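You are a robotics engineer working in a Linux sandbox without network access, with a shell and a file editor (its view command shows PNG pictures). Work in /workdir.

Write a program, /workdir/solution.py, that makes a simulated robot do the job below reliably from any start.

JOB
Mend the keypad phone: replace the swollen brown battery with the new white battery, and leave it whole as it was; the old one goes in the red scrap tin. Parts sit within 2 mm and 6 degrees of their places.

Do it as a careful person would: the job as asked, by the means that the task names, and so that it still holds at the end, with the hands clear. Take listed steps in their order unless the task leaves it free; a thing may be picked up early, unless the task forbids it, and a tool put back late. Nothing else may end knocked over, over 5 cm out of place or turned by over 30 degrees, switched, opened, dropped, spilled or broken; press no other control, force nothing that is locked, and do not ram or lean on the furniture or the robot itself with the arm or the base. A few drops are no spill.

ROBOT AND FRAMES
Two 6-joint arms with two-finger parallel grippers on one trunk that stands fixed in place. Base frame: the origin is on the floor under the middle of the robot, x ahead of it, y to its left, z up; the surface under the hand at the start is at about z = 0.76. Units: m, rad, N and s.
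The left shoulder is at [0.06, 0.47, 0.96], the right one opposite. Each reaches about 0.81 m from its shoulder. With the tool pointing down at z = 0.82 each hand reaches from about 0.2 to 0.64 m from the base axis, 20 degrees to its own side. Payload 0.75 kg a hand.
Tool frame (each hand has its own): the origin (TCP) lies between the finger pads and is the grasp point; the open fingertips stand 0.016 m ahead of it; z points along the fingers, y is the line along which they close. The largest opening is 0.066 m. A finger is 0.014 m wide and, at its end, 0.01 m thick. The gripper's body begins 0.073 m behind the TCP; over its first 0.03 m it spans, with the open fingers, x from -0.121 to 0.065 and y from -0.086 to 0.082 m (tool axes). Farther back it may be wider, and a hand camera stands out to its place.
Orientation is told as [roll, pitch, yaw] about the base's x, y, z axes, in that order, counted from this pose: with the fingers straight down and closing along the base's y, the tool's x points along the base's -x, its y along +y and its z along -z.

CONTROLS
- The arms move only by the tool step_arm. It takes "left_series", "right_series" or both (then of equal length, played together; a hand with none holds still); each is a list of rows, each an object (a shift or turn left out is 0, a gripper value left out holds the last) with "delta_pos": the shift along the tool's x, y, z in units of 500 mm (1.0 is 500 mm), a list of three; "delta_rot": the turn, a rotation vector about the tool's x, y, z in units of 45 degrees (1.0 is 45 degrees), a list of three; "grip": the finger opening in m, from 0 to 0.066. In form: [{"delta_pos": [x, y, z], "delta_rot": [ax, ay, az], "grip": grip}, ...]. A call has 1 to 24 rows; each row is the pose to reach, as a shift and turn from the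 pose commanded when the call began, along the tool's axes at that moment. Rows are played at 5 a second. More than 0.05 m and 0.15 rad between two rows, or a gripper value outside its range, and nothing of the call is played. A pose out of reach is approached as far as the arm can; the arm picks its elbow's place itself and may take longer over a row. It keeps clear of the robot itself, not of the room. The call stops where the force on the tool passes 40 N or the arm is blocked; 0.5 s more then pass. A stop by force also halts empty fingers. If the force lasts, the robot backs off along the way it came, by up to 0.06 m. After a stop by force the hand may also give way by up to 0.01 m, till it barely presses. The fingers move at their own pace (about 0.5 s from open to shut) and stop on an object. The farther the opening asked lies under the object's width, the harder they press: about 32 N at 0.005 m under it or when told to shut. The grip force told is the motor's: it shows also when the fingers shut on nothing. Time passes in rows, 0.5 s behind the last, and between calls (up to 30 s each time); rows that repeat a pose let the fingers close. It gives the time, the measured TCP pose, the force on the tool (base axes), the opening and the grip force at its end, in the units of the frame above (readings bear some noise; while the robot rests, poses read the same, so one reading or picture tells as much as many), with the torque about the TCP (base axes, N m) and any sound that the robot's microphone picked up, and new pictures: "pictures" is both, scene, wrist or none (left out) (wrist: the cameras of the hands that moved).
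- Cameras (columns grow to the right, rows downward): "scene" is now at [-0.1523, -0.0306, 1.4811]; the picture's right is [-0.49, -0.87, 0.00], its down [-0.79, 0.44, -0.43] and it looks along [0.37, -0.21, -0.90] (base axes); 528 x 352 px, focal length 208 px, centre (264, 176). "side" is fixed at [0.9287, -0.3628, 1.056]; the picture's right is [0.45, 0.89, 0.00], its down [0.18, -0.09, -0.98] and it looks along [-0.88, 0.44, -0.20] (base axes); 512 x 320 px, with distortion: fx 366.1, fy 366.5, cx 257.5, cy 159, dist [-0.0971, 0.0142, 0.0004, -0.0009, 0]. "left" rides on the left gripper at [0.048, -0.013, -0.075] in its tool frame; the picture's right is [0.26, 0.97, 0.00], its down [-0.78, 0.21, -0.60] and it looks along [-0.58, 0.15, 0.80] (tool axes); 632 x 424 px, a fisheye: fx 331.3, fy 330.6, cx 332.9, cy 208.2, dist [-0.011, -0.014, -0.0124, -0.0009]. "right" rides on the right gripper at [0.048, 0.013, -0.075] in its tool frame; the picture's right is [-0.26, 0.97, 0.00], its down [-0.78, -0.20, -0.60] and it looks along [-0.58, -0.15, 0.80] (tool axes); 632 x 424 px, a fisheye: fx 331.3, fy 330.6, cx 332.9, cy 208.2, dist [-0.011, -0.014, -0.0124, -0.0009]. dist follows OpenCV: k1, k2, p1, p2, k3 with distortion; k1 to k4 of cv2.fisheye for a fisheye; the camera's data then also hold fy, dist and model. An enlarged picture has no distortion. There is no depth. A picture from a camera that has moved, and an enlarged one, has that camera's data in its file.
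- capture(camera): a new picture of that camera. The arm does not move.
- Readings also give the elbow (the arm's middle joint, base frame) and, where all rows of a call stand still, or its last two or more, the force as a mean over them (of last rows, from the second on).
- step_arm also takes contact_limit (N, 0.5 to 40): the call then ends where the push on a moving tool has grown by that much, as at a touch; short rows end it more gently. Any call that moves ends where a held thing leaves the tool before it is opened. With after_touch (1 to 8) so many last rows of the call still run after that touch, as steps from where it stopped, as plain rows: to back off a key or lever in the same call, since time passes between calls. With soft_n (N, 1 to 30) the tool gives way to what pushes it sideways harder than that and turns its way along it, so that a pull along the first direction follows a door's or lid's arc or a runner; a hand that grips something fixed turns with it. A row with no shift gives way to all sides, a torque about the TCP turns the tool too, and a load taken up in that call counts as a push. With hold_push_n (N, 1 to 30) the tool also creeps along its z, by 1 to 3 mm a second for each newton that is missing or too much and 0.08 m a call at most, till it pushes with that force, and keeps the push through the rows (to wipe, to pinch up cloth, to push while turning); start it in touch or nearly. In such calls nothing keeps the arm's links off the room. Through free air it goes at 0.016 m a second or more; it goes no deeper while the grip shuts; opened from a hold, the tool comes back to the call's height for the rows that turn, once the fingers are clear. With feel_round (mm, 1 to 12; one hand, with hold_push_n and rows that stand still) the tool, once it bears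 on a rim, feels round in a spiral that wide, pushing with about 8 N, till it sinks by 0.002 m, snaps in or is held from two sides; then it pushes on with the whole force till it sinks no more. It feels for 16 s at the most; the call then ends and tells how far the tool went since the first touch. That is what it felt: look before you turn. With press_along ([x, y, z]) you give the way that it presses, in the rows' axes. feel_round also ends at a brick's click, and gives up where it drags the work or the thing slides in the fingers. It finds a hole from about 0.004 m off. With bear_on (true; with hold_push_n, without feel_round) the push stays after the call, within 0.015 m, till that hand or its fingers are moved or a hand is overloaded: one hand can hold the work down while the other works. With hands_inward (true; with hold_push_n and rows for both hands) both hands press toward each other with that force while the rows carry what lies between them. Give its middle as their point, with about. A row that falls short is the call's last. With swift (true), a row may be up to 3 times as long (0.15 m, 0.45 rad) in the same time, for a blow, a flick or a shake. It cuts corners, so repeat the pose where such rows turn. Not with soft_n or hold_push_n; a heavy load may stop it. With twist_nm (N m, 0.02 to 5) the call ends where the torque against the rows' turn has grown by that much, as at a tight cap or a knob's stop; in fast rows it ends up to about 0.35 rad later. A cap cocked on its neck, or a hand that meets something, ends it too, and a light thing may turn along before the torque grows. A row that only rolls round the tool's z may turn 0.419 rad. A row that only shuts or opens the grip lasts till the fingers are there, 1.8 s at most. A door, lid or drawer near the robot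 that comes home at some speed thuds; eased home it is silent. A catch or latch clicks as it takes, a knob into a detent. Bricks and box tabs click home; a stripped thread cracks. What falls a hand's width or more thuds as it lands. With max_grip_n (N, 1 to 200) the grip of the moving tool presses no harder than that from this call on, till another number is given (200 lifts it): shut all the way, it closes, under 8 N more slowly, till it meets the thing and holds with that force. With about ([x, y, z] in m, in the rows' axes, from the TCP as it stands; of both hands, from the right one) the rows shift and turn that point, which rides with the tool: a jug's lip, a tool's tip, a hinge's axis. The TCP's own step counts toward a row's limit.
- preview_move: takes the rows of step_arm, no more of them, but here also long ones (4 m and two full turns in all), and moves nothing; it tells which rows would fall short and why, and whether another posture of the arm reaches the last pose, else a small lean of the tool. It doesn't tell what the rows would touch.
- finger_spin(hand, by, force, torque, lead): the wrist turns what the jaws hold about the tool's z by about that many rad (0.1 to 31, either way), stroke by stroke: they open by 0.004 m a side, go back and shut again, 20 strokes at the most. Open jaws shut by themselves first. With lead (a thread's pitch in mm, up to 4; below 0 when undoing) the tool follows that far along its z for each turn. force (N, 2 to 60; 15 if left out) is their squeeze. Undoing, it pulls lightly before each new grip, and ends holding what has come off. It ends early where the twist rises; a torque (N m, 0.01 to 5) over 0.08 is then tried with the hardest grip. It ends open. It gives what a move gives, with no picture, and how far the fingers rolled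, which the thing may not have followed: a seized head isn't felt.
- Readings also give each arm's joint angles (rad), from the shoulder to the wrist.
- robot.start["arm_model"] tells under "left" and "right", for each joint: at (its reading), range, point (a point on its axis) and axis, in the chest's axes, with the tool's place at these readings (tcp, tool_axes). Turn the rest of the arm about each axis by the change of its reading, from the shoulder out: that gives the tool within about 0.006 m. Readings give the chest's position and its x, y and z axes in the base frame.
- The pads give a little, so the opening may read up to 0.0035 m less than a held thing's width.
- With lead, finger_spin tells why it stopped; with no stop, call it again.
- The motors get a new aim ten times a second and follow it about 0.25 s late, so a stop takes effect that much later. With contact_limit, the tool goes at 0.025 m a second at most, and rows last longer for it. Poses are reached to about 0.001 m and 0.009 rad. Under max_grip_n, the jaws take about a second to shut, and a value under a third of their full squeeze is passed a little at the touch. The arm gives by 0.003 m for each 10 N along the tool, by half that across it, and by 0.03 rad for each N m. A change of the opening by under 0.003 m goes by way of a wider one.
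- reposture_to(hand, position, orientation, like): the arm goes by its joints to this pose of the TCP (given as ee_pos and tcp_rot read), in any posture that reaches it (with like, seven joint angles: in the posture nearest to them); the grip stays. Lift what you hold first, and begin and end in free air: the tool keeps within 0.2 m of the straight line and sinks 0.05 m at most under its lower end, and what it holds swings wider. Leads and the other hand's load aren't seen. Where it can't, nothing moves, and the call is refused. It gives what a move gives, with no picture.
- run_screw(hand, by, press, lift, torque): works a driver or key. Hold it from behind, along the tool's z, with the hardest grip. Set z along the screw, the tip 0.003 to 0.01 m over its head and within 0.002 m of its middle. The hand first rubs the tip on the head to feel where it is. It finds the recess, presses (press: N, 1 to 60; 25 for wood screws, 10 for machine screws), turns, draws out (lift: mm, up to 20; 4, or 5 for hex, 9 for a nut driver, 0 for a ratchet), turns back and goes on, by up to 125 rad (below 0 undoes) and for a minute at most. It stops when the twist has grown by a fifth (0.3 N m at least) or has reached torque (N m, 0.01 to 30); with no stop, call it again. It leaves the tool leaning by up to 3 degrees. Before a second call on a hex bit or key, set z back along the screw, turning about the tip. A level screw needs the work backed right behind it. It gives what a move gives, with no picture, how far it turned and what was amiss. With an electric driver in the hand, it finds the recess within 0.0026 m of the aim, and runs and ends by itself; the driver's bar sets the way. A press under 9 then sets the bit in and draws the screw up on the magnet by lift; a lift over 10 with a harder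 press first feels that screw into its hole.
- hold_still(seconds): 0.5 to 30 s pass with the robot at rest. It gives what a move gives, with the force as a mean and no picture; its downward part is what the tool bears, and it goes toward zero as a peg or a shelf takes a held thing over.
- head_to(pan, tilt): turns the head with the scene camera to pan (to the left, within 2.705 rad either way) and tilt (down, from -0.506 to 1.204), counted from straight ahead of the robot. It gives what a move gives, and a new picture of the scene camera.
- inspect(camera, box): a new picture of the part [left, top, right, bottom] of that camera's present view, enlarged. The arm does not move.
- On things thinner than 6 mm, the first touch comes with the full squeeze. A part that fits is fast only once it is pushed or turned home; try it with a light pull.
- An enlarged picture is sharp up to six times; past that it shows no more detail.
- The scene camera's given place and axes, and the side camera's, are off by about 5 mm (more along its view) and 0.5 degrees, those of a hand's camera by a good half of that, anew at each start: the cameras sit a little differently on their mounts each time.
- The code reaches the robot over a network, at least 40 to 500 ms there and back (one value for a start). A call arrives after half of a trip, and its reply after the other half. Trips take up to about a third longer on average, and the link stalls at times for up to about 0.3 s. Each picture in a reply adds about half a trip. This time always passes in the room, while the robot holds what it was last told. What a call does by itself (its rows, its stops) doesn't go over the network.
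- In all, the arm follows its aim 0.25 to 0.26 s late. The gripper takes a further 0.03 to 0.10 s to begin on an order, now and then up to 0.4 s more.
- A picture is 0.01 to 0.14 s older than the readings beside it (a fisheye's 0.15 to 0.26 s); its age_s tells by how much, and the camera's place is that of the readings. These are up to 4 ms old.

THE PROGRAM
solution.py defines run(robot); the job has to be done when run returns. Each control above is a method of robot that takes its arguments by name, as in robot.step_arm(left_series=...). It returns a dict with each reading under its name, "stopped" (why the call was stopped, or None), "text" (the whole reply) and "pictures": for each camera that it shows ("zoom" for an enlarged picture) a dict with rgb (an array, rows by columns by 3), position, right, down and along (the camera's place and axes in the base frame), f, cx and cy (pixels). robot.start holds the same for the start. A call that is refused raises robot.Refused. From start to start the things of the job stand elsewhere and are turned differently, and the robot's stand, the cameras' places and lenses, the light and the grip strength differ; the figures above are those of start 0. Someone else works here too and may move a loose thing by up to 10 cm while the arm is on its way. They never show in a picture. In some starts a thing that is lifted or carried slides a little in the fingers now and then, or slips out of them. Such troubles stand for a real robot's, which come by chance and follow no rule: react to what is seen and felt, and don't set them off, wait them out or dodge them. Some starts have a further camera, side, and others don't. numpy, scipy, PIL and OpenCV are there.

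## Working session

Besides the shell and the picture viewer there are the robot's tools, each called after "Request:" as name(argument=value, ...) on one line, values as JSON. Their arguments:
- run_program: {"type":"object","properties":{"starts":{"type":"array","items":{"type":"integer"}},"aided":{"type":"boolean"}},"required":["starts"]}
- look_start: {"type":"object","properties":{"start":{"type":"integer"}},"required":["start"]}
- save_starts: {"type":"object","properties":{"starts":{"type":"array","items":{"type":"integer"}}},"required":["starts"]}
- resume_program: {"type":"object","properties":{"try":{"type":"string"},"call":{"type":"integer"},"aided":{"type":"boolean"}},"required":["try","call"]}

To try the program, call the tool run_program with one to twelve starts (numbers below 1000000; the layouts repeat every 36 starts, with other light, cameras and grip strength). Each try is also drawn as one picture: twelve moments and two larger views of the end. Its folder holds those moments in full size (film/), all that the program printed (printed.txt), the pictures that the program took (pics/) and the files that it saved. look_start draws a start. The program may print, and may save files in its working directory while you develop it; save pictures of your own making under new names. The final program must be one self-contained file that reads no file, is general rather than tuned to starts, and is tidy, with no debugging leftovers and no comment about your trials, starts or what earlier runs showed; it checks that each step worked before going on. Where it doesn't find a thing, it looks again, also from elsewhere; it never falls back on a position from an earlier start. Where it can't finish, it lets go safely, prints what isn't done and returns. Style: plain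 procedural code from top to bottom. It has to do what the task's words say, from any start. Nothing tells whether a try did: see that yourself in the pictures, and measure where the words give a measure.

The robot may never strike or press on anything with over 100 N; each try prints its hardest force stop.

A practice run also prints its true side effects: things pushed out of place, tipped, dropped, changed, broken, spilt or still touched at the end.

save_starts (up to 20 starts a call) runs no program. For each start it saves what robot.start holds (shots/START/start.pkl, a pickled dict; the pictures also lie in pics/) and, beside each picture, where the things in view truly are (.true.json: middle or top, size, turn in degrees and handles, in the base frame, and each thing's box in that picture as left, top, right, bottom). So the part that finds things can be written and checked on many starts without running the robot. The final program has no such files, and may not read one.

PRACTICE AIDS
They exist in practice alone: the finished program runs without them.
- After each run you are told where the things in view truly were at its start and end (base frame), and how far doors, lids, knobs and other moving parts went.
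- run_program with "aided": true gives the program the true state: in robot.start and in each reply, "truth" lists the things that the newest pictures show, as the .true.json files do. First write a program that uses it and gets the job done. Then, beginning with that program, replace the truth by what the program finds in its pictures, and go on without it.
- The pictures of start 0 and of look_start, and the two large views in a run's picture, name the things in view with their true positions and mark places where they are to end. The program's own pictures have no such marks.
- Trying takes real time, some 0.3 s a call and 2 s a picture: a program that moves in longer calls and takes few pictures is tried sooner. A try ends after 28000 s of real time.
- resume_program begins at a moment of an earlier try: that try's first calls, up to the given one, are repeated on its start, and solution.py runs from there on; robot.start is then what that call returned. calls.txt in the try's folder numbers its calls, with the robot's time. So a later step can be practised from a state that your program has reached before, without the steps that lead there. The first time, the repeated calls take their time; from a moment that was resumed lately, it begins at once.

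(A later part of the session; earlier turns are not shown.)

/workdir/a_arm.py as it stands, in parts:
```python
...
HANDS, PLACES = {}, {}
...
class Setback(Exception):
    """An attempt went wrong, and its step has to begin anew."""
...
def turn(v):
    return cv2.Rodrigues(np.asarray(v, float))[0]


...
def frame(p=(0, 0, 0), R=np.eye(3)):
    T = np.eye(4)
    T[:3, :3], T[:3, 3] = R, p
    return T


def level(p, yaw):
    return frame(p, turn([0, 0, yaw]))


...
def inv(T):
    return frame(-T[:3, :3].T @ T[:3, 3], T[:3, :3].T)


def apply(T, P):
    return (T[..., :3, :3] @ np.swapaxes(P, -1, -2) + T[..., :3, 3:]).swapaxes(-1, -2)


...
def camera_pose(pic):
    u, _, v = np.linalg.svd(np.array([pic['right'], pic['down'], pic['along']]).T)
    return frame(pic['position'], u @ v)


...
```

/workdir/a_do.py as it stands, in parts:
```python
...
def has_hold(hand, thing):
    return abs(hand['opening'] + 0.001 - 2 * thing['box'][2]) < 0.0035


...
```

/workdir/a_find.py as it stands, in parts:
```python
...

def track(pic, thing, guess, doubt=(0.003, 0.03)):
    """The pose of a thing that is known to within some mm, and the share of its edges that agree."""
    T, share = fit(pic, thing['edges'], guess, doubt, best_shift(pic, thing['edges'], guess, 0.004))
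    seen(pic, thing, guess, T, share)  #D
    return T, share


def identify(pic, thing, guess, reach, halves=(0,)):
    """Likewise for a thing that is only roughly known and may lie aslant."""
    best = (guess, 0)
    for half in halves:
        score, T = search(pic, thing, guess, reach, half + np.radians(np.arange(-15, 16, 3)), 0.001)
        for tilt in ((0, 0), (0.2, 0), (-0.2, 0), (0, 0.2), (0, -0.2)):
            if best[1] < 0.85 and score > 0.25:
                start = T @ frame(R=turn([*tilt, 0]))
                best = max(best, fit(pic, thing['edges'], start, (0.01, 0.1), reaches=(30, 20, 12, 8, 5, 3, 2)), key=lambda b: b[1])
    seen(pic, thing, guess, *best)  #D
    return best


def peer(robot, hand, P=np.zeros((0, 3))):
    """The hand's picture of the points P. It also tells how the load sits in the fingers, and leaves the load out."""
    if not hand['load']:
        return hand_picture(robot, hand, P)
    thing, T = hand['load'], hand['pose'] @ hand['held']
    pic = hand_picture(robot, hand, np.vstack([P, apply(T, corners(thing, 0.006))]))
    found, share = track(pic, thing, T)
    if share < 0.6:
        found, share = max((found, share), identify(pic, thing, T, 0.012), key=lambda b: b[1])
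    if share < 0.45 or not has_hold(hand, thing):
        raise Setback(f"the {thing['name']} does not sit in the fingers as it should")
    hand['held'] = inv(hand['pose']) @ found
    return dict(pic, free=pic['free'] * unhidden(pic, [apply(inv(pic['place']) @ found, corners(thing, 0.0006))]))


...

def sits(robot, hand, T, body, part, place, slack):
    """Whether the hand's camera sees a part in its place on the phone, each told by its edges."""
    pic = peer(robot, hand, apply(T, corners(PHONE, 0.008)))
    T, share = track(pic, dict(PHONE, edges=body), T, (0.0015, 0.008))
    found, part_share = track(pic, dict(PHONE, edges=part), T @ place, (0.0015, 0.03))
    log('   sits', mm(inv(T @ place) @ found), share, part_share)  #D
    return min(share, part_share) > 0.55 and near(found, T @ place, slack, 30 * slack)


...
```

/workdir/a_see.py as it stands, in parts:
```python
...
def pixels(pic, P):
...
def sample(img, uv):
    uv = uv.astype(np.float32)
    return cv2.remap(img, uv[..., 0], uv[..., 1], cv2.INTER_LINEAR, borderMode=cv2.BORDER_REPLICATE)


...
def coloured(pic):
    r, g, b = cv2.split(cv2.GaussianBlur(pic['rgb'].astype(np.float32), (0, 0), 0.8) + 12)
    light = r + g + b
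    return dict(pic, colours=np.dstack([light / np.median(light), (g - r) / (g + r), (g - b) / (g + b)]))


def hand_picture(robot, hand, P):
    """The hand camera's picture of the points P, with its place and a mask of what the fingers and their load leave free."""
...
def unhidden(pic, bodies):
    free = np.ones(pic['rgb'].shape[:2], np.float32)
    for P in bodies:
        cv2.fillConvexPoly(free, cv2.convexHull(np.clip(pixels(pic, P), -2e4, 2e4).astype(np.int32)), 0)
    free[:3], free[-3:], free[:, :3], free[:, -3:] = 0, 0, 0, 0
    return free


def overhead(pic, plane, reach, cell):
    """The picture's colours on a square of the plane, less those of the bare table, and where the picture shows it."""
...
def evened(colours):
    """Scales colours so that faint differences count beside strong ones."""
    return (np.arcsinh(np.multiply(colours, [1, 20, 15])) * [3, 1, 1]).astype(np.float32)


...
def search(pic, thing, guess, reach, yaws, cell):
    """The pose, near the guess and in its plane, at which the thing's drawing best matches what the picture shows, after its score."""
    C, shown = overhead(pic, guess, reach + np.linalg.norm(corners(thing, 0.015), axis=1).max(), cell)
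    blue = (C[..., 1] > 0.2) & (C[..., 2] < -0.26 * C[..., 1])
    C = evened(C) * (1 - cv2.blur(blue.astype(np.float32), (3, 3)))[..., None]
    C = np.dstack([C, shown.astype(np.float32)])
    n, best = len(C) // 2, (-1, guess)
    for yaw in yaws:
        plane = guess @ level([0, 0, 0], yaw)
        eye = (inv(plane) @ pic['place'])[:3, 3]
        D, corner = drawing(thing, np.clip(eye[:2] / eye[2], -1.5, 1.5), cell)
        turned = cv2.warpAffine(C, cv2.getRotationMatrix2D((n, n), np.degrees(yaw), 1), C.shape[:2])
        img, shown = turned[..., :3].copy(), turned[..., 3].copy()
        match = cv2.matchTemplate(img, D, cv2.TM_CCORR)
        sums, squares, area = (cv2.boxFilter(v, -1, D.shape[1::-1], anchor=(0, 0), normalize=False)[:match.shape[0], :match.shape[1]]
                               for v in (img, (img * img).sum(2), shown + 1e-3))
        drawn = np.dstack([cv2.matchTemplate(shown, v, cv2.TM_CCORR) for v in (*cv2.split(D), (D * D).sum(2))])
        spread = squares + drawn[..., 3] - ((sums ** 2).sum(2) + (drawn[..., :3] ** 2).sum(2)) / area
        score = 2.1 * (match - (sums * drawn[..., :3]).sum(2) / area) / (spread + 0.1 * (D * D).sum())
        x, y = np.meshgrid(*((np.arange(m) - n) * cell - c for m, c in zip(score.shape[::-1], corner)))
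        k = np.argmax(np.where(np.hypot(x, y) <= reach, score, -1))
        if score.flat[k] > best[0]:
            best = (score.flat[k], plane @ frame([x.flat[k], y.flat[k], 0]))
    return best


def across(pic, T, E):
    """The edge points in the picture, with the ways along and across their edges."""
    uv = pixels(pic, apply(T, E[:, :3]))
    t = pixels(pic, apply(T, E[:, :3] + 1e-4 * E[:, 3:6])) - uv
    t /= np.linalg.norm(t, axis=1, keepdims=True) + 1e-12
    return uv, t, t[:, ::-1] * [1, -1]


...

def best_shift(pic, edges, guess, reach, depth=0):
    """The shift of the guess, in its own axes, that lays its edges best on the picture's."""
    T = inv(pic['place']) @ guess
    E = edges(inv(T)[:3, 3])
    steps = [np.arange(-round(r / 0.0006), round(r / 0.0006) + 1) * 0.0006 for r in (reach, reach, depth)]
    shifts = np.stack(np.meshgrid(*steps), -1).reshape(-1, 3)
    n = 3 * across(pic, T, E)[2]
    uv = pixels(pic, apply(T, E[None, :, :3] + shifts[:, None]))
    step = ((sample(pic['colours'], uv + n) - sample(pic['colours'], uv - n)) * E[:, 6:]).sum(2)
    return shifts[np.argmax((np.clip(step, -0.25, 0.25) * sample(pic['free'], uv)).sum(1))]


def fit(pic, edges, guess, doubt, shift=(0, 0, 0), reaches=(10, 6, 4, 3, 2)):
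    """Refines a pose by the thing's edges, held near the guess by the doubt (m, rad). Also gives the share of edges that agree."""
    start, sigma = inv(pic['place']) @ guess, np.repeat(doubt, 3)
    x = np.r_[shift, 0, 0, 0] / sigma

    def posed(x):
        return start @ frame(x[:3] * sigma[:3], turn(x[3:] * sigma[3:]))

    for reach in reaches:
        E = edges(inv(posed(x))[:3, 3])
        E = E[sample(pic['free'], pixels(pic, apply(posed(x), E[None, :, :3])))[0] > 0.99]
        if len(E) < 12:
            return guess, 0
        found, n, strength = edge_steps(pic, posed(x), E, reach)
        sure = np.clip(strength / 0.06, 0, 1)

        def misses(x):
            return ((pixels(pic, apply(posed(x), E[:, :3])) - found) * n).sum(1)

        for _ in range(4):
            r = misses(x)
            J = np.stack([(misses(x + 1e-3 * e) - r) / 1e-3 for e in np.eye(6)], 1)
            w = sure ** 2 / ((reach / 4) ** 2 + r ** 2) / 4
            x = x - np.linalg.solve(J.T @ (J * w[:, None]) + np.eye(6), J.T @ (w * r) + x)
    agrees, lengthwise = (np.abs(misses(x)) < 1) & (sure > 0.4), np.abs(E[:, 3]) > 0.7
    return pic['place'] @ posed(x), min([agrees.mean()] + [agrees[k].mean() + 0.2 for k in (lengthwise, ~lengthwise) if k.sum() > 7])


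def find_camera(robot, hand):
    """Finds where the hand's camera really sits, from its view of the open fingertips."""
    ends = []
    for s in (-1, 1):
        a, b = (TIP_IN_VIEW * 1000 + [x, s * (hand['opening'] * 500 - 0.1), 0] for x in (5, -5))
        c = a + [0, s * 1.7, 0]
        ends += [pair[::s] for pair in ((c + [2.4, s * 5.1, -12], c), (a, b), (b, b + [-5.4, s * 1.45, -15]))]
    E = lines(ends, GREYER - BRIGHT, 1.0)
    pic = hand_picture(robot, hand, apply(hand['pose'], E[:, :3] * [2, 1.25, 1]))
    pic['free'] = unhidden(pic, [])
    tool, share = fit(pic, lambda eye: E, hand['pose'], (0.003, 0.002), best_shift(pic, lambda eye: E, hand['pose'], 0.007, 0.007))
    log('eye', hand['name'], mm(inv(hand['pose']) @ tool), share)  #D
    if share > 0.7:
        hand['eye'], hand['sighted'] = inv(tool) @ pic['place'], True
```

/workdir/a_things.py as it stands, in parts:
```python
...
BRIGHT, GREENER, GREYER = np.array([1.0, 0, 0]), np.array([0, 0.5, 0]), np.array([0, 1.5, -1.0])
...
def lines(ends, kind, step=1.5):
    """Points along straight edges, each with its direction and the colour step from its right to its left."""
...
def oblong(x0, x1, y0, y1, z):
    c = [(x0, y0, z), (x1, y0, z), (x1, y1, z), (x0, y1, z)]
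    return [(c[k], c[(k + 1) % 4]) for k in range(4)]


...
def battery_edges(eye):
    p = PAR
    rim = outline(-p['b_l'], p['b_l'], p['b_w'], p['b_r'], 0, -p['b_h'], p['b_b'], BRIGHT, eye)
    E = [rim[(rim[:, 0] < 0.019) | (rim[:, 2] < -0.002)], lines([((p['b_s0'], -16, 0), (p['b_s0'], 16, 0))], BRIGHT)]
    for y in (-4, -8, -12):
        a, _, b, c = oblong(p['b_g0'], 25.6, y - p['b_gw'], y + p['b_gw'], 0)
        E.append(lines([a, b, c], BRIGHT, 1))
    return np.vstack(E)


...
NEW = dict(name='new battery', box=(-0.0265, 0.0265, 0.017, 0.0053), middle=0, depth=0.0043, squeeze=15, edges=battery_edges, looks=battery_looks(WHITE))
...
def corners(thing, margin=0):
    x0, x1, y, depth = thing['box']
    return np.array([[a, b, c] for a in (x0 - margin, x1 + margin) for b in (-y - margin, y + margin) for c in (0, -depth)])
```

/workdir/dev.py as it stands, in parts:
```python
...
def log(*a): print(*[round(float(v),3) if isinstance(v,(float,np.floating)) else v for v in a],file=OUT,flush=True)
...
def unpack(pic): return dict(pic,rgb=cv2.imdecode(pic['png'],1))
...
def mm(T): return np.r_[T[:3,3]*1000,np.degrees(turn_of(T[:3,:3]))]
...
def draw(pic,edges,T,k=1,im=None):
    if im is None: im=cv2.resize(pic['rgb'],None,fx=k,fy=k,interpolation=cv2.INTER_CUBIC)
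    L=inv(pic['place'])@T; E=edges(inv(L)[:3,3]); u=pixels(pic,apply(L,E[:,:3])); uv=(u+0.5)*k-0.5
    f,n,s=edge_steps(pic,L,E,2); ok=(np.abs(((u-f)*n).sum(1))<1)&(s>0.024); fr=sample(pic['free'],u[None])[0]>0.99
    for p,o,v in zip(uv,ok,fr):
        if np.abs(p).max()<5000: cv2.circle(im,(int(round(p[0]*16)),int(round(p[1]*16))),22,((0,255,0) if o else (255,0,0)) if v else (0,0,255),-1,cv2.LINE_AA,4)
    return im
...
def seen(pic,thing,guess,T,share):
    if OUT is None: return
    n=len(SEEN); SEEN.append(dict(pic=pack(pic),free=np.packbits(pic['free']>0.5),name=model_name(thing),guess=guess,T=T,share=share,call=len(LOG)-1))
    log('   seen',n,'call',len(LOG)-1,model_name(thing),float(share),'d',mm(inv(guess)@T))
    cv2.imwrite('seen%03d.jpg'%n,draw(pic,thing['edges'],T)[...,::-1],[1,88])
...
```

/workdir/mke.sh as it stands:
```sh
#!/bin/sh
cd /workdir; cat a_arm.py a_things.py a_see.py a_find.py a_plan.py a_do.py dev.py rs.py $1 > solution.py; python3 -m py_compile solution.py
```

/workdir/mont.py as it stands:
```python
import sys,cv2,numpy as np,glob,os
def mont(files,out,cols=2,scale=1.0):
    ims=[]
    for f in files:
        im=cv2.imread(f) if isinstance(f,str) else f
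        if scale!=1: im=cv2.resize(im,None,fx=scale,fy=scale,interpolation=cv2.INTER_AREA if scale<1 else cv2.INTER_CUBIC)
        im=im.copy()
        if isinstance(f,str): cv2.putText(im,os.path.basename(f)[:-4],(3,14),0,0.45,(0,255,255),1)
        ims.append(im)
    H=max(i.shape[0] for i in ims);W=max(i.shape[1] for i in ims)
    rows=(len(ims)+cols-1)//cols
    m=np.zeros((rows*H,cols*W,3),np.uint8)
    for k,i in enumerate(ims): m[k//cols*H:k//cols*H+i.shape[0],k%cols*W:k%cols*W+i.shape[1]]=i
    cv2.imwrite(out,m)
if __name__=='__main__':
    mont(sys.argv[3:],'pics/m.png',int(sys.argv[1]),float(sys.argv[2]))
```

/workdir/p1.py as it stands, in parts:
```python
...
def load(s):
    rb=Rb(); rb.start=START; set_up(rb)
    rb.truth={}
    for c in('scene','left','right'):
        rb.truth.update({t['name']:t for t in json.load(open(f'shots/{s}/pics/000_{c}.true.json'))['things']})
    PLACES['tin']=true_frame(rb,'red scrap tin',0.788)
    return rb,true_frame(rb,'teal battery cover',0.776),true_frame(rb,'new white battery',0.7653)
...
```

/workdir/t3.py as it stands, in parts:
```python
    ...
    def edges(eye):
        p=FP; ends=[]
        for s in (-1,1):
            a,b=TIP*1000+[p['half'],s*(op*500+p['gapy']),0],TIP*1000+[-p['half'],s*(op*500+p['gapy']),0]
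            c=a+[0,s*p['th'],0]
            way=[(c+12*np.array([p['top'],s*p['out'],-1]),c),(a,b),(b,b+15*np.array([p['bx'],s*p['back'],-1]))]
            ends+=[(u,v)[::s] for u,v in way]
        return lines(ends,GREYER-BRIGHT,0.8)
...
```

View /workdir/pics/m.png

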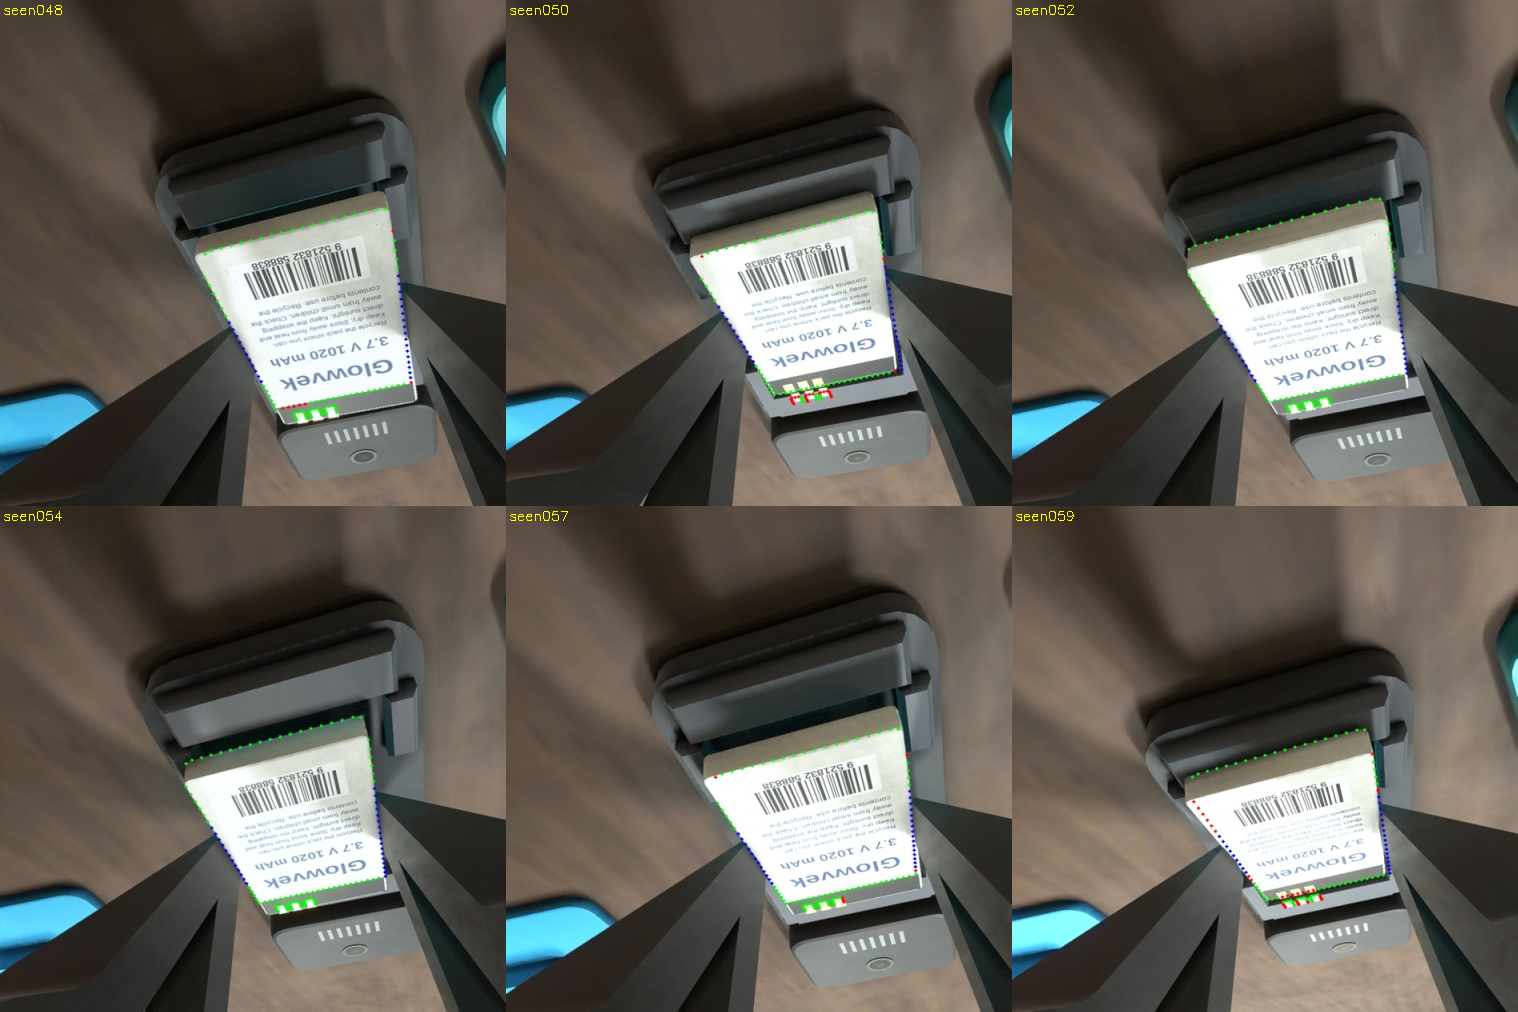

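```bash
cd /workdir && cat > o1.py <<'EOF'
exec(open('p1.py').read().split("if __name__")[0])
import glob
load(0)
def records(f,names=None):
    for i,s in enumerate(pickle.load(open(f'runs/{f}/seen.pkl','rb'))):
        if names and s['name'] not in names: continue
        p=unpack(s['pic']); p=coloured(p); h,w=p['rgb'].shape[:2]
        p['free']=np.unpackbits(s['free'])[:h*w].reshape(h,w).astype(np.float32)
        yield i,p,s
def scene(f,call):
    L=pickle.load(open(f'runs/{f}/log.pkl','rb'))
    for i in range(call,len(L)):
        if L[i][1].get('camera')=='scene':
            v=coloured(unpack(L[i][2]['pictures']['zoom'])); return dict(v,place=camera_pose(v),free=unhidden(v,[]))
EOF
python3 - <<'EOF'
exec(open('o1.py').read())
v=scene('032_start5',154)
old=level([0.495,-0.186,0.77],np.radians(77))
for nm,pic in (('plain',v),('masked',dict(v,free=v['free']*unhidden(v,[apply(inv(v['place'])@old,corners(NEW,0.004))])))):
    st=level([0.42,0,0.7653],0)
    for yaws in (np.arange(0,360,15),[30],[90]):
        sc,T=search(pic,NEW,st,0.28,np.radians(yaws),0.003); print(nm,sc,mm(T))
C,shown=overhead(pic,st,0.33,0.003); print(shown.mean())
cv2.imwrite('pics/a.png',np.hstack([cv2.resize(v['rgb'][...,::-1],(660,440)),cv2.resize(np.clip(evened(C)*40+128,0,255).astype(np.uint8),(440,440),interpolation=0)]))
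EOF
grep "spy NEW" runs/032_start*/out.txt | cut -c1-100 | awk '!a[substr($0,1,52)]++' | head -30
```

```text
plain 0.90367776 [365.97  41.55 765.3    0.     0.    30.  ]
plain 0.90367776 [365.97  41.55 765.3    0.     0.    30.  ]
plain 0.6361941 [ 498.  -185.5  765.3    0.     0.    90. ]
masked 1.1554732 [ 500.95 -184.71  765.3     0.      0.     75.  ]
masked 0.9036334 [365.97  41.55 765.3    0.     0.    30.  ]
masked 0.61106896 [363.   45.5 765.3   0.    0.   90. ]
0.9031756106549825
runs/032_start0/out.txt:   spy NEW 0.02 0.506 [410.18 -25.    51.  ]
runs/032_start0/out.txt:   spy NEW 0.28 0.912 [ 307.9   -63.95 -159.  ]
runs/032_start0/out.txt:   spy NEW 0.02 0.915 [ 307.97  -64.12 -159.  ]
runs/032_start0/out.txt:   spy NEW 0.28 0.888 [ 309.71  -64.11 -159.  ]
runs/032_start0/out.txt:   spy NEW 0.02 0.915 [ 308.02  -64.26 -159.  ]
runs/032_start0/out.txt:   spy NEW 0.28 0.156 [ 350.53 -175.65   66.  ]
runs/032_start1/out.txt:   spy NEW 0.02 0.051 [ 442.44   -3.9  -129.  ]
runs/032_start1/out.txt:   spy NEW 0.28 0.902 [ 311.98 -139.96  159.  ]
runs/032_start1/out.txt:   spy NEW 0.02 0.903 [ 311.98 -139.96  159.  ]
runs/032_start1/out.txt:   spy NEW 0.28 0.903 [ 311.98 -139.96  159.  ]
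runs/032_start1/out.txt:   spy NEW 0.02 0.902 [ 311.98 -139.96  159.  ]
runs/032_start1/out.txt:   spy NEW 0.02 0.915 [301.34 -49.76 139.09]
runs/032_start1/out.txt:   spy NEW 0.28 0.913 [301.26 -49.59 138.  ]
runs/032_start18/out.txt:   spy NEW 0.02 0.231 [395.54 -11.65   6.  ]
runs/032_start18/out.txt:   spy NEW 0.28 0.901 [423.91 174.67 -69.  ]
runs/032_start18/out.txt:   spy NEW 0.02 0.906 [424.19 175.28 -69.  ]
runs/032_start18/out.txt:   spy NEW 0.02 0.898 [424.84 174.96 -69.  ]
runs/032_start18/out.txt:   spy NEW 0.28 0.141 [ 382.51 -121.84  114.  ]
runs/032_start5/out.txt:   spy NEW 0.02 0.266 [ 444.17    2.73 -159.  ]
runs/032_start5/out.txt:   spy NEW 0.28 0.914 [489.36 145.32 -45.  ]
runs/032_start5/out.txt:   spy NEW 0.02 0.916 [490.   145.79 -42.  ]
runs/032_start5/out.txt:   spy NEW 0.28 0.915 [489.36 145.32 -45.  ]
runs/032_start5/out.txt:   spy NEW 0.02 0.918 [489.26 145.99 -42.  ]
runs/032_start5/out.txt:   spy NEW 0.02 0.919 [489.25 145.53 -42.  ]
runs/032_start5/out.txt:   spy NEW 0.28 0.141 [ 507.3  -186.84   84.  ]
runs/032_start5/out.txt:   spy NEW 0.02 0.056 [465.31 167.75 -46.91]
runs/032_start5/out.txt:   spy NEW 0.28 0.147 [ 507.3  -186.84   84.  ]
runs/032_start5/out.txt:   spy NEW 0.02 0.23 [448.89 139.58  25.09]
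runs/032_start5/out.txt:   spy NEW 0.28 0.872 [426.94 141.69 -45.  ]
runs/032_start5/out.txt:   spy NEW 0.02 0.923 [365.29  42.74  25.65]
```

View /workdir/pics/a.png

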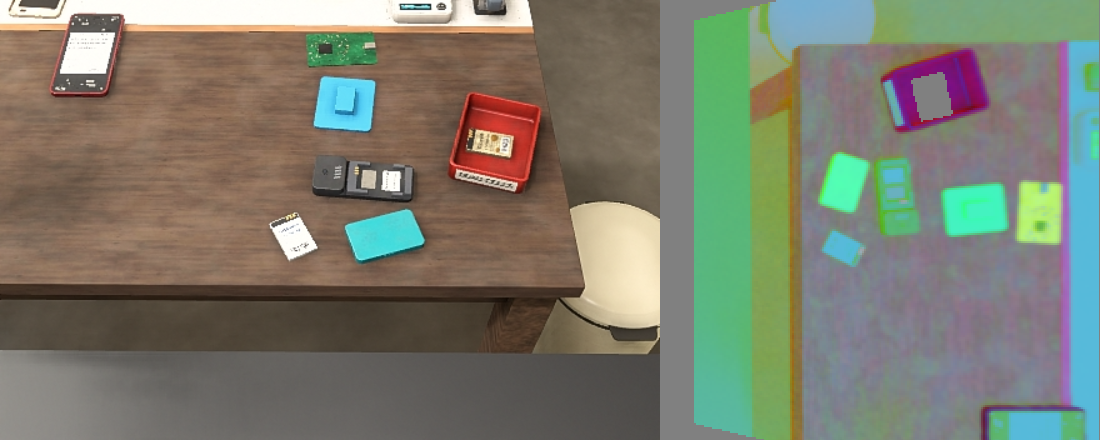

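```bash
cd /workdir && python3 - <<'EOF'
s=open('a_see.py').read()
s=s.replace('''    C = np.dstack([C, shown.astype(np.float32)])
''','''    layers = [C, (C * C).sum(2), shown.astype(np.float32)]
''')
s=s.replace('''        turned = cv2.warpAffine(C, cv2.getRotationMatrix2D((n, n), np.degrees(yaw), 1), C.shape[:2])
        img, shown = turned[..., :3].copy(), turned[..., 3].copy()
''','''        img, squared, shown = (cv2.warpAffine(v, cv2.getRotationMatrix2D((n, n), np.degrees(yaw), 1), C.shape[:2]) for v in layers)
''')
s=s.replace("for v in (img, (img * img).sum(2), shown + 1e-3))","for v in (img, squared, shown + 1e-3))")
a=s.index("def best_shift"); b=s.index("def fit(")
s=s[:a]+'''def best_shifts(pic, edges, guess, reach, depth=0):
    """The three distinct shifts of the guess, in its own axes, that lay its edges best on the picture's."""
    T = inv(pic['place']) @ guess
    E = edges(inv(T)[:3, 3])
    steps = [np.arange(-round(r / 0.0006), round(r / 0.0006) + 1) * 0.0006 for r in (reach, reach, depth)]
    shifts = np.stack(np.meshgrid(*steps), -1).reshape(-1, 3)
    n = 3 * across(pic, T, E)[2]
    uv = pixels(pic, apply(T, E[None, :, :3] + shifts[:, None]))
    step = ((sample(pic['colours'], uv + n) - sample(pic['colours'], uv - n)) * E[:, 6:]).sum(2)
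    score, best = (np.clip(step, -0.25, 0.25) * sample(pic['free'], uv)).sum(1), []
    for _ in range(3):
        best.append(shifts[score.argmax()])
        score[np.linalg.norm(shifts - best[-1], axis=1) < 0.002] = -np.inf
    return best


'''+s[b:]
s=s.replace("best_shift(pic, lambda eye: E, hand['pose'], 0.007, 0.007))","best_shifts(pic, lambda eye: E, hand['pose'], 0.007, 0.007)[0])")
open('a_see.py','w').write(s)

s=open('a_things.py').read()
s=s.replace('''    E = [rim[(rim[:, 0] < 0.019)''','''    top = lines(oblong(-26.3, 26.3, -16.7, 16.7, -0.1), BRIGHT, 2)
    sight = eye - top[:, :3]
    rim = np.vstack([rim, top[(np.cross(top[:, 3:6], [0, 0, 1]) * sight).sum(1) > 0.2 * sight[:, 2]]])
    E = [rim[(rim[:, 0] < 0.019)''')
open('a_things.py','w').write(s)

s=open('a_find.py').read()
a=s.index("def track"); b=s.index("def peer")
s=s[:a]+'''def track(pic, thing, guess, doubt=(0.003, 0.03)):
    """The pose of a thing that is known to within some mm, and the share of its edges that agree."""
    best = (guess, 0)
    for shift in best_shifts(pic, thing['edges'], guess, 0.0045):
        if best[1] < 0.93:
            best = max(best, fit(pic, thing['edges'], guess, doubt, shift), key=lambda b: b[1] + 0.03 * (b is best))
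    seen(pic, thing, guess, *best)  #D
    return best


def identify(pic, thing, guess, reach, halves=(0,)):
    """Likewise for a thing that is only roughly known and may lie aslant."""
    best = (guess, 0)
    for half in halves:
        score, T = search(pic, thing, guess, reach, half + np.radians(np.arange(-15, 16, 3)), 0.001)
        for tilt in ((0, 0), (0.2, 0), (-0.2, 0), (0, 0.2), (0, -0.2)):
            if best[1] < 0.93 and score > 0.25:
                start = T @ frame(R=turn([*tilt, 0]))
                best = max(best, fit(pic, thing['edges'], start, (0.01, 0.1), reaches=(30, 20, 12, 8, 5, 3, 2)), key=lambda b: b[1])
    seen(pic, thing, guess, *best)  #D
    return best if best[1] > 0.93 else max(best, track(pic, thing, best[0]), key=lambda b: b[1])


'''+s[b:]
open('a_find.py','w').write(s)
EOF
export OMP_NUM_THREADS=1; python3 - <<'EOF'
exec(open('o1.py').read())
t0=time.time()
for f in('032_start5',):
    last=None
    for i,p,s in records(f,('NEW',)):
        if not 33<i<70: continue
        rough=np.abs(mm(inv(s['guess'])@s['T'])[:3]).max()>6
        T,sh=identify(p,NEW,s['guess'],0.025) if rough else track(p,NEW,s['guess'])
        print(f,i,'R' if rough else ' ','old %.2f new %.2f'%(s['share'],sh),mm(inv(s['T'])@T))
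        cv2.imwrite('pics/s%03d.jpg'%i,draw(p,NEW['edges'],T)[...,::-1])
print(time.time()-t0)
EOF
```

```text
032_start5 34   old 1.00 new 1.00 [-0.03  0.01 -0.05 -0.01 -0.34 -0.03]
032_start5 35   old 1.00 new 0.93 [-0.1   0.   -0.03  0.03 -0.53 -0.04]
032_start5 36   old 1.00 new 0.95 [-0.08  0.01 -0.05  0.06 -0.47 -0.06]
032_start5 37   old 1.00 new 0.96 [-0.07  0.01 -0.04  0.06 -0.39 -0.05]
032_start5 38   old 1.00 new 0.93 [-0.02  0.01 -0.05  0.07 -0.25 -0.02]
032_start5 39 R old 0.88 new 0.87 [-1.63  0.    0.63  1.52 -4.27  0.55]
032_start5 40   old 0.80 new 0.95 [-1.97  0.12  0.98  1.56 -3.76  0.8 ]
032_start5 41   old 0.74 new 1.00 [-2.6   0.1   0.96  1.87 -3.62  1.06]
032_start5 42   old 0.76 new 0.99 [-3.04  0.09  0.92  1.92 -3.56  1.22]
032_start5 43   old 0.72 new 0.65 [-0.02 -0.    0.01  0.06 -0.01  0.  ]
032_start5 44   old 0.90 new 0.76 [-0.    0.    0.01 -0.01  0.02 -0.  ]
032_start5 46   old 0.86 new 0.73 [-0.    0.    0.    0.    0.01 -0.  ]
032_start5 48   old 0.91 new 0.80 [-0.    0.    0.    0.    0.01 -0.  ]
032_start5 50   old 0.72 new 1.00 [-3.94 -0.42 -1.09 -1.2   2.46 -1.34]
032_start5 52   old 1.00 new 1.00 [-0.02  0.01  0.06  0.01  0.14 -0.02]
032_start5 54   old 1.00 new 1.00 [ 0.    0.    0.04  0.    0.16 -0.02]
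032_start5 56   old 0.46 new 0.50 [-2.49  2.87  2.34  0.72  2.27  0.88]
032_start5 57   old 0.90 new 0.50 [-5.31  2.81  7.16  2.16 -5.86  2.39]
032_start5 59   old 0.67 new 0.72 [ 4.42 -0.55 -0.5  -0.85  5.33 -0.83]
032_start5 61   old 0.77 new 0.72 [ 1.29  0.09 -1.88 -0.21 -3.76 -0.57]
032_start5 63   old 1.00 new 1.00 [-0.02  0.    0.04  0.07  0.08 -0.01]
032_start5 65 R old 0.90 new 1.00 [-1.18  0.04  0.82  1.6  -2.96  0.51]
032_start5 66   old 0.78 new 0.69 [-0.01  0.02  0.03 -0.26  0.07 -0.05]
032_start5 67   old 0.78 new 0.67 [ 0.    0.01 -0.   -0.12 -0.   -0.02]
032_start5 68   old 0.77 new 0.73 [-0.02  0.02  0.06  0.04  0.11 -0.05]
032_start5 69   old 0.85 new 0.77 [-0.02  0.01  0.04  0.01  0.08 -0.02]
7.40819525718689
```

```bash
cd /workdir && python3 mont.py 3 0.8 $(for i in 39 43 48 56 59 61; do echo pics/s0$i.jpg; done)
```

```text
(no output)
```

View /workdir/pics/m.png

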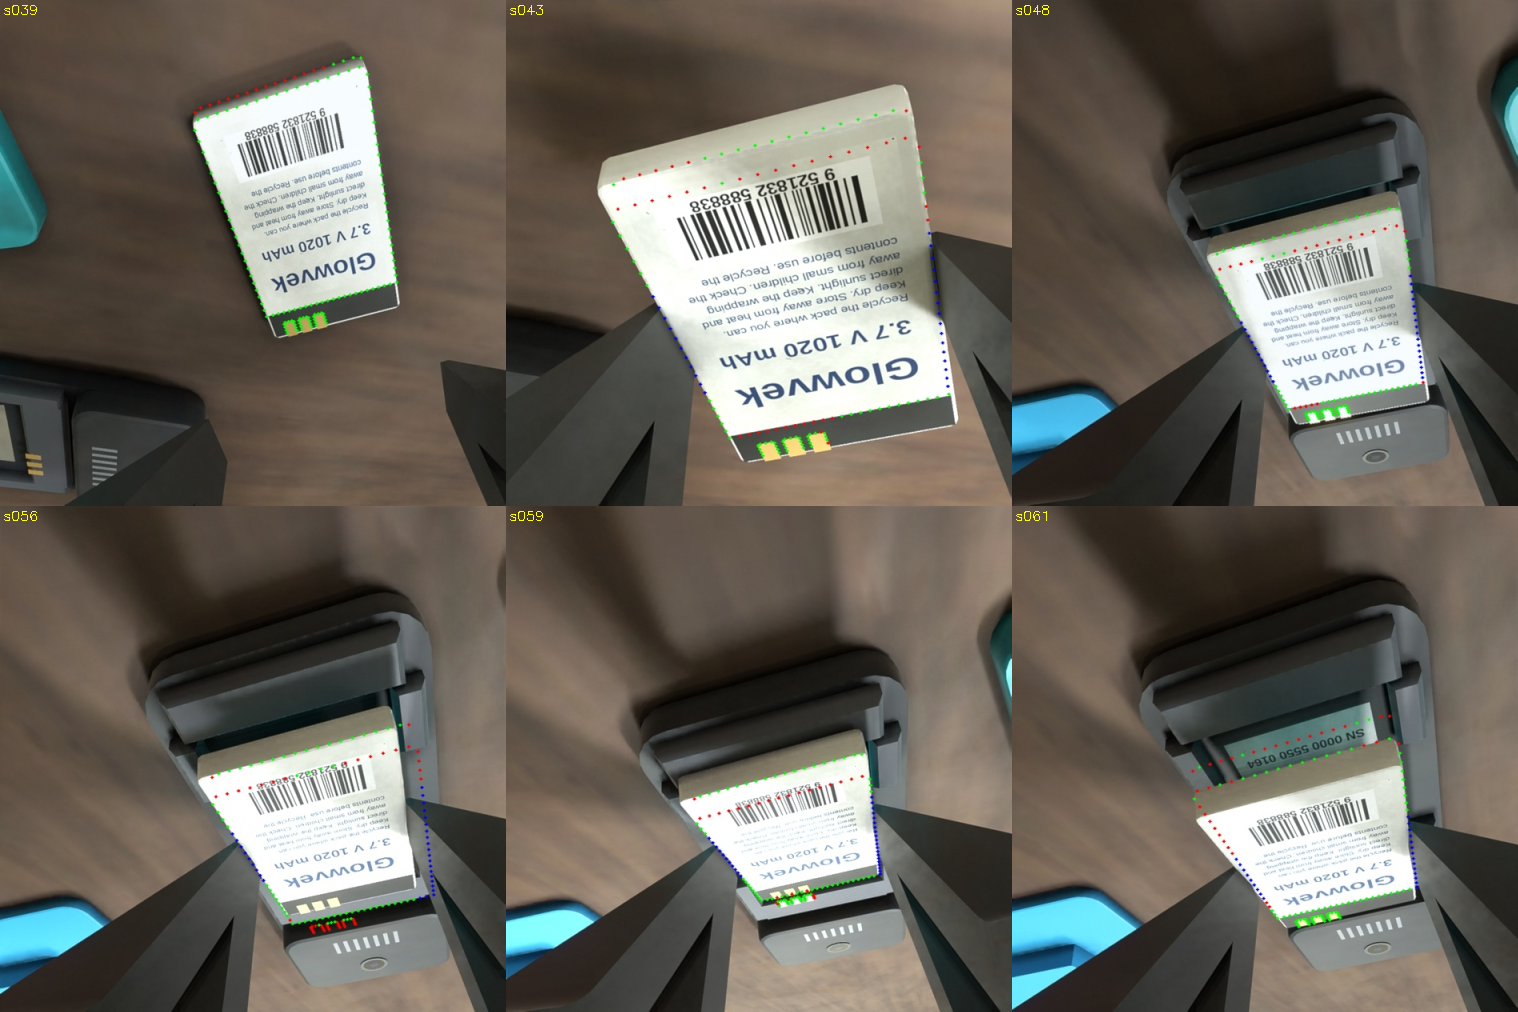

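```bash
cd /workdir && python3 - <<'EOF'
s=open('a_find.py').read()
a=s.index("def track"); b=s.index("def sits")
s=s[:a]+'''def track(pic, thing, guess, doubt):
    """The pose of a thing that is known to within some mm, and the share of its edges that agree."""
    best = (guess, 0)
    for shift in best_shifts(pic, thing['edges'], guess, 0.0045):
        if best[1] < 0.93:
            found = fit(pic, thing['edges'], guess, doubt, shift)
            best = found if found[1] > best[1] + 0.03 else best
    seen(pic, thing, guess, *best)  #D
    return best


def identify(pic, thing, guess, reach, halves=(0,)):
    """Likewise for a thing that is only roughly known and may lie aslant."""
    best, rng = (guess, 0), np.random.default_rng(0)
    matches = [search(pic, thing, guess, reach, half + np.radians(np.arange(-15, 16, 3)), 0.001) for half in halves]
    starts = [T for score, T in sorted(matches, key=lambda match: -match[0]) if score > 0.25]
    for k in range(16 * len(starts)):
        if best[1] < 0.93:
            start = best[0] if k % 4 == 3 else starts[k % 4 % len(starts)]
            start = start @ frame(rng.normal(0, 0.002 * (k > 1), 3), turn(rng.normal(0, 0.12 * (k > 1), 3) * [1, 1, 0.1]))
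            found = fit(pic, thing['edges'], start, (0.01, 0.1), reaches=(30, 20, 12, 8, 5, 3, 2)[k // 4 % 3:])
            best = found if found[1] > best[1] + 0.03 else best
    seen(pic, thing, guess, *best)  #D
    return best


def follow(pic, thing, guess, doubt, reach):
    """Tracks a thing, and seeks it farther off where that fits badly."""
    best = track(pic, thing, guess, doubt)
    found = identify(pic, thing, guess, reach) if best[1] < 0.82 else best
    return found if found[1] > best[1] + 0.12 else best


def peer(robot, hand, P=np.zeros((0, 3))):
    """The hand's picture of the points P. It also tells how the load sits in the fingers, and leaves the load out."""
    if not hand['load']:
        return hand_picture(robot, hand, P)
    thing, T = hand['load'], hand['pose'] @ hand['held']
    pic = hand_picture(robot, hand, np.vstack([P, apply(T, corners(thing, 0.006))]))
    found, share = follow(pic, thing, T, (0.003, 0.03), 0.012)
    if share < 0.45 or not has_hold(hand, thing):
        raise Setback(f"the {thing['name']} does not sit in the fingers as it should")
    hand['held'] = inv(hand['pose']) @ found
    return dict(pic, free=pic['free'] * unhidden(pic, [apply(inv(pic['place']) @ found, corners(thing, 0.0006))]))


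def look(robot, hand, thing, guess, rough=False):
    """The thing's pose as the hand's camera sees it."""
    pic = peer(robot, hand, apply(guess, corners(thing, 0.025 if rough else 0.008)))
    halves = (0, np.pi) if thing['edges'] is battery_edges else (0,)
    T, share = identify(pic, thing, guess, 0.025, halves) if rough else follow(pic, thing, guess, (0.0015, 0.008), 0.025)
    if share < 0.5:
        raise Setback(f"the {thing['name']} is not where it was")
    PLACES[thing['name']] = T
    return T


'''+s[b:]
open('a_find.py','w').write(s)
EOF
export OMP_NUM_THREADS=1; python3 - <<'EOF'
exec(open('o1.py').read())
t0=time.time()
for f in('032_start5',):
    last=None
    for i,p,s in records(f,('NEW',)):
        if not 38<i<70: continue
        rough=np.abs(mm(inv(s['guess'])@s['T'])[:3]).max()>6
        t0=time.time()
        T,sh=identify(p,NEW,s['guess'],0.025,(0,np.pi)) if rough else follow(p,NEW,s['guess'],(0.003,0.03),0.012)
        print(f,i,'R' if rough else ' ','old %.2f new %.2f'%(s['share'],sh),mm(inv(s['T'])@T),'%.1fs'%(time.time()-t0))
        cv2.imwrite('pics/s%03d.jpg'%i,draw(p,NEW['edges'],T)[...,::-1])
EOF
grep -B40 -m1 "SETBACK" runs/032_start1/out.txt | grep -v "truth\|spy" | cut -c1-130 | tail -32
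```

```text
032_start5 39 R old 0.88 new 0.87 [-1.63  0.    0.63  1.52 -4.27  0.55] 2.8s
032_start5 40   old 0.80 new 0.95 [-1.97  0.12  0.98  1.56 -3.76  0.8 ] 0.1s
032_start5 41   old 0.74 new 1.00 [-2.6   0.1   0.96  1.87 -3.62  1.06] 0.1s
032_start5 42   old 0.76 new 0.99 [-3.04  0.09  0.92  1.92 -3.56  1.22] 0.1s
032_start5 43   old 0.72 new 0.85 [-3.21  0.21  1.27  1.78 -3.    1.  ] 1.1s
032_start5 44   old 0.90 new 0.96 [-3.43  0.25  1.33  1.66 -3.33  1.13] 0.6s
032_start5 46   old 0.86 new 0.91 [-3.4   0.24  1.32  1.71 -3.29  1.14] 1.1s
032_start5 48   old 0.91 new 1.00 [-3.4   0.24  1.31  1.73 -3.32  1.13] 0.3s
032_start5 50   old 0.72 new 1.00 [-3.94 -0.42 -1.09 -1.2   2.46 -1.34] 0.1s
032_start5 52   old 1.00 new 1.00 [-0.02  0.01  0.06  0.01  0.14 -0.02] 0.0s
032_start5 54   old 1.00 new 1.00 [ 0.    0.    0.04  0.    0.16 -0.02] 0.0s
032_start5 56   old 0.46 new 1.00 [-3.01  0.18 -3.49 -0.14  4.35 -0.07] 0.5s
032_start5 57   old 0.90 new 1.00 [-4.94  0.28  1.25  1.35 -3.78  1.41] 0.5s
032_start5 59   old 0.67 new 1.00 [-2.24 -0.51  0.14 -0.83  5.74 -1.07] 1.1s
032_start5 61   old 0.77 new 0.97 [ 2.9  -0.24 -0.71 -0.58  2.17 -0.89] 0.8s
032_start5 63   old 1.00 new 1.00 [-0.02  0.    0.04  0.07  0.08 -0.01] 0.1s
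032_start5 65 R old 0.90 new 1.00 [-1.17  0.04  0.81  1.57 -2.98  0.51] 1.3s
032_start5 66   old 0.78 new 1.00 [-1.7   0.09  0.93  1.78 -3.55  0.72] 0.5s
032_start5 67   old 0.78 new 1.00 [-1.84  0.07  0.88  1.89 -3.36  0.84] 0.7s
032_start5 68   old 0.77 new 1.00 [-2.27  0.12  1.01  2.   -3.14  0.98] 0.8s
032_start5 69   old 0.85 new 0.97 [-2.38  0.18  1.2   1.77 -2.93  0.85] 0.5s
   close right 0 [-0.2  -1.37  0.3  -0.26  0.23  0.08]
   seen 30 call 119 NEW 0.677 d [ 1.2  -0.56 -0.58  0.15 -0.21 -0.25]
   seen 31 call 122 NEW 0.835 d [-0.29  0.05 -0.03 -0.29  0.01 -0.04]
   seen 32 call 122 EMPTY 0.752 d [ 4.52 -8.7  -5.05  1.92  3.67 -1.7 ]
   seen 33 call 124 NEW 0.793 d [-0.15  0.03  0.07 -0.17 -0.2   0.06]
   seen 34 call 124 EMPTY 0.814 d [ 1.34  0.74  2.16  0.19 -0.63  0.2 ]
   close right 0.028 [ 0.3  -0.78  0.63 -0.48 -0.    0.74]
   seen 35 call 126 NEW 0.837 d [ 0.15 -0.01 -0.02  0.07  0.18 -0.04]
   seen 36 call 126 EMPTY 0.851 d [ 1.43 -2.42  0.05  0.02 -0.03 -0.14]
   close right (0.027, 0.011) [-0.3   1.99  0.9   0.05  0.09  0.07]
   seen 37 call 128 NEW 0.87 d [ 0.26 -0.05 -0.08 -0.13  1.62 -0.24]
   seen 38 call 128 EMPTY 0.788 d [ 0.4  -0.28 -0.27  0.16 -0.23 -0.1 ]
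   seated [ 0.56  1.29  3.88 -0.13  1.52  0.15]
   seen 39 call 130 NEW 0.826 d [-0.06  0.05 -0.   -0.4  -0.06 -0.  ]
   seen 40 call 130 EMPTY 0.854 d [-0.2   0.96 -0.44 -0.13  0.22 -0.09]
   close right (0.027, 0.011) [ 0.37  0.32  0.28  0.   -0.3   0.16]
   seen 41 call 132 NEW 0.88 d [ 0.17 -0.    0.    0.25  1.05 -0.09]
   seen 42 call 132 EMPTY 0.791 d [ 0.25 -0.39 -0.42  0.06 -0.23 -0.2 ]
   seated [-0.55  1.82  4.48  0.18  0.92  0.46]
   seen 43 call 134 NEW 0.848 d [ 0.07 -0.03 -0.06  0.04 -0.01 -0.01]
   seen 44 call 134 EMPTY 0.795 d [ 0.77 -0.77  0.6  -0.16 -0.13 -0.23]
   close right (0.027, 0.011) [-1.63 -1.   -5.26 -0.09  0.22  0.3 ]
   seen 45 call 136 NEW 0.87 d [ 0.06 -0.03 -0.04 -0.   -0.    0.01]
   seen 46 call 136 EMPTY 0.799 d [-0.18  0.86 -0.4   0.07 -0.03  0.16]
   seated [ 0.21  0.51  5.    0.19 -0.38  0.2 ]
   seen 47 call 138 NEW 0.837 d [-0.04  0.05  0.04 -0.1   0.05 -0.03]
   seen 48 call 138 EMPTY 0.745 d [ 0.26 -0.09  0.45  0.04 -0.05 -0.07]
   close right (0.027, 0.011) [-2.2  -1.65 -0.27 -0.41  0.25  0.05]
   seen 49 call 140 NEW 0.956 d [-2.69  0.17  0.72  1.08 -0.58  0.79]
   seen 50 call 140 EMPTY 0.888 d [-0.82 -1.45  0.64  0.06  0.18 -0.18]
   seated [ 1.24  3.25  3.85  1.35 -1.31  1.05]
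SETBACK the new battery does not go into its place
```

```bash
cd /workdir && cat > st.py <<'EOF'
import sys,re,numpy as np,collections
np.set_printoptions(suppress=True, linewidth=220, precision=1)
D=collections.defaultdict(list)
for f in sys.argv[1:]:
    for l in open(f+'/out.txt'):
        m=re.match(r'\s+close (\w+) (.*?) \[(.*)\]',l)
        if m: D[m[2]].append([float(v) for v in m[3].split()])
for k,v in D.items():
    v=np.array(v); print('%-16s n %3d'%(k,len(v)),'mean',v.mean(0)[:3],'sd',v.std(0),'p90',np.percentile(np.abs(v),90,axis=0)[:3],'max',np.abs(v).max(0)[:3])
EOF
python3 st.py runs/032_start{0,1,18,5}; grep -h "seated\|sits\|press\|heard" runs/032_start{0,1,18}/out.txt | cut -c1-150
```

```text
0.028            n  32 mean [-0.1  0.3  0.2] sd [1.7 1.9 2.9 0.4 0.4 0.3] p90 [2.8 2.5 4.7] max [3.2 4.  8.4]
0.013            n   7 mean [ 0.7 -0.6  1.2] sd [1.1 0.9 1.5 0.2 0.2 0.2] p90 [1.9 1.6 3.1] max [2.2 1.9 3.4]
0.014            n  23 mean [-0.3 -0.   0.1] sd [0.9 1.  1.3 0.2 0.2 0.2] p90 [1.5 1.7 2.3] max [2.1 2.2 3.1]
0                n  23 mean [ 0.1 -0.2  0.7] sd [0.7 0.8 0.9 0.2 0.2 0.2] p90 [1.2 1.3 1.6] max [1.4 1.6 3.1]
0.03             n   8 mean [-0.3 -0.4 -0.2] sd [2.4 2.5 1.5 0.7 1.5 1.2] p90 [3.9 4.3 2.2] max [4.7 5.5 3. ]
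(0.016, 0)       n  13 mean [ 0.4 -0.1  0.4] sd [1.3 0.9 0.8 0.2 0.2 0.2] p90 [2.1 1.5 1.3] max [3.2 1.8 1.3]
(0.027, 0.011)   n  12 mean [-0.3 -0.5 -0.4] sd [1.1 2.6 2.7 2.3 0.5 0.6] p90 [1.6 3.9 5. ] max [2.2 6.7 6.8]
(0.028, 0.012)   n   3 mean [-0.7 -1.4  1.1] sd [1.4 1.5 0.3 0.1 0.2 0.3] p90 [1.7 2.8 1.3] max [1.8 3.1 1.4]
(0.04, 0.026)    n   3 mean [-0.1 -0.1 -0.9] sd [0.4 0.8 0.5 0.  0.1 0.2] p90 [0.6 1.1 1.4] max [0.7 1.1 1.6]
   call 26 step_arm heard: pop
   seated [ 0.75  0.18 -0.18 -0.3   1.31 -0.05]
   sits [-0.13  0.29  0.12  0.39 -0.33  0.32] 0.839 1.0
   seated [ 1.45  0.23  0.92 -0.35 -0.28  0.1 ]
   sits [ 0.39 -0.08  0.62 -0.07  0.    0.33] 0.991 0.983
   call 163 step_arm heard: snap
   press 10 ['snap', None] [ 6.56 -0.56 -0.54  0.18 -8.65  0.34] [-0.9, -0.7, 13.2]
   sits [ 0.27  0.03 -0.46  0.25 -0.33  0.2 ] 1.0 1.0
   call 27 step_arm heard: pop
   seated [ 0.56  1.29  3.88 -0.13  1.52  0.15]
   seated [-0.55  1.82  4.48  0.18  0.92  0.46]
   seated [ 0.21  0.51  5.    0.19 -0.38  0.2 ]
   seated [ 1.24  3.25  3.85  1.35 -1.31  1.05]
   seated [ 0.3  -0.32 -0.14  0.36  0.72 -0.1 ]
   sits [ 0.07 -0.27 -0.35 -0.13 -0.46 -0.16] 0.923 1.0
   call 212 step_arm heard: snap
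   seated [ 0.83 -0.07 -0.08  0.07  0.36 -0.05]
   sits [ 1.05 -0.09 -0.64  0.27  0.98 -0.11] 0.991 0.911
   press 10 [None, None] [-0.44 -0.92  0.11 -0.18  0.   -0.04] [1.5, -2.5, 16.9]
   sits [ 0.47 -0.14 -0.12  0.13  0.48 -0.11] 1.0 0.976
   call 248 step_arm heard: pop
   call 27 step_arm heard: pop
   seated [ 2.94 -0.25 -0.66  0.08  3.13 -0.26]
   seated [ 2.07 -0.31 -0.05 -0.02  0.77  0.06]
   sits [ 0.23 -0.52 -0.27  0.16 -0.64 -0.03] 0.923 1.0
   call 138 step_arm heard: snap
   seated [ 0.17 -0.05  0.01 -0.19 -0.29 -0.19]
   sits [ 0.87 -0.06 -0.62 -0.19  0.66 -0.16] 0.991 0.927
   press 10 [None, None] [ 0.18 -0.34  0.13 -0.19 -0.18  0.23] [1.9, 3.3, 16.1]
   sits [ 0.62 -0.02 -0.22 -0.16  0.6  -0.15] 1.0 0.935
```

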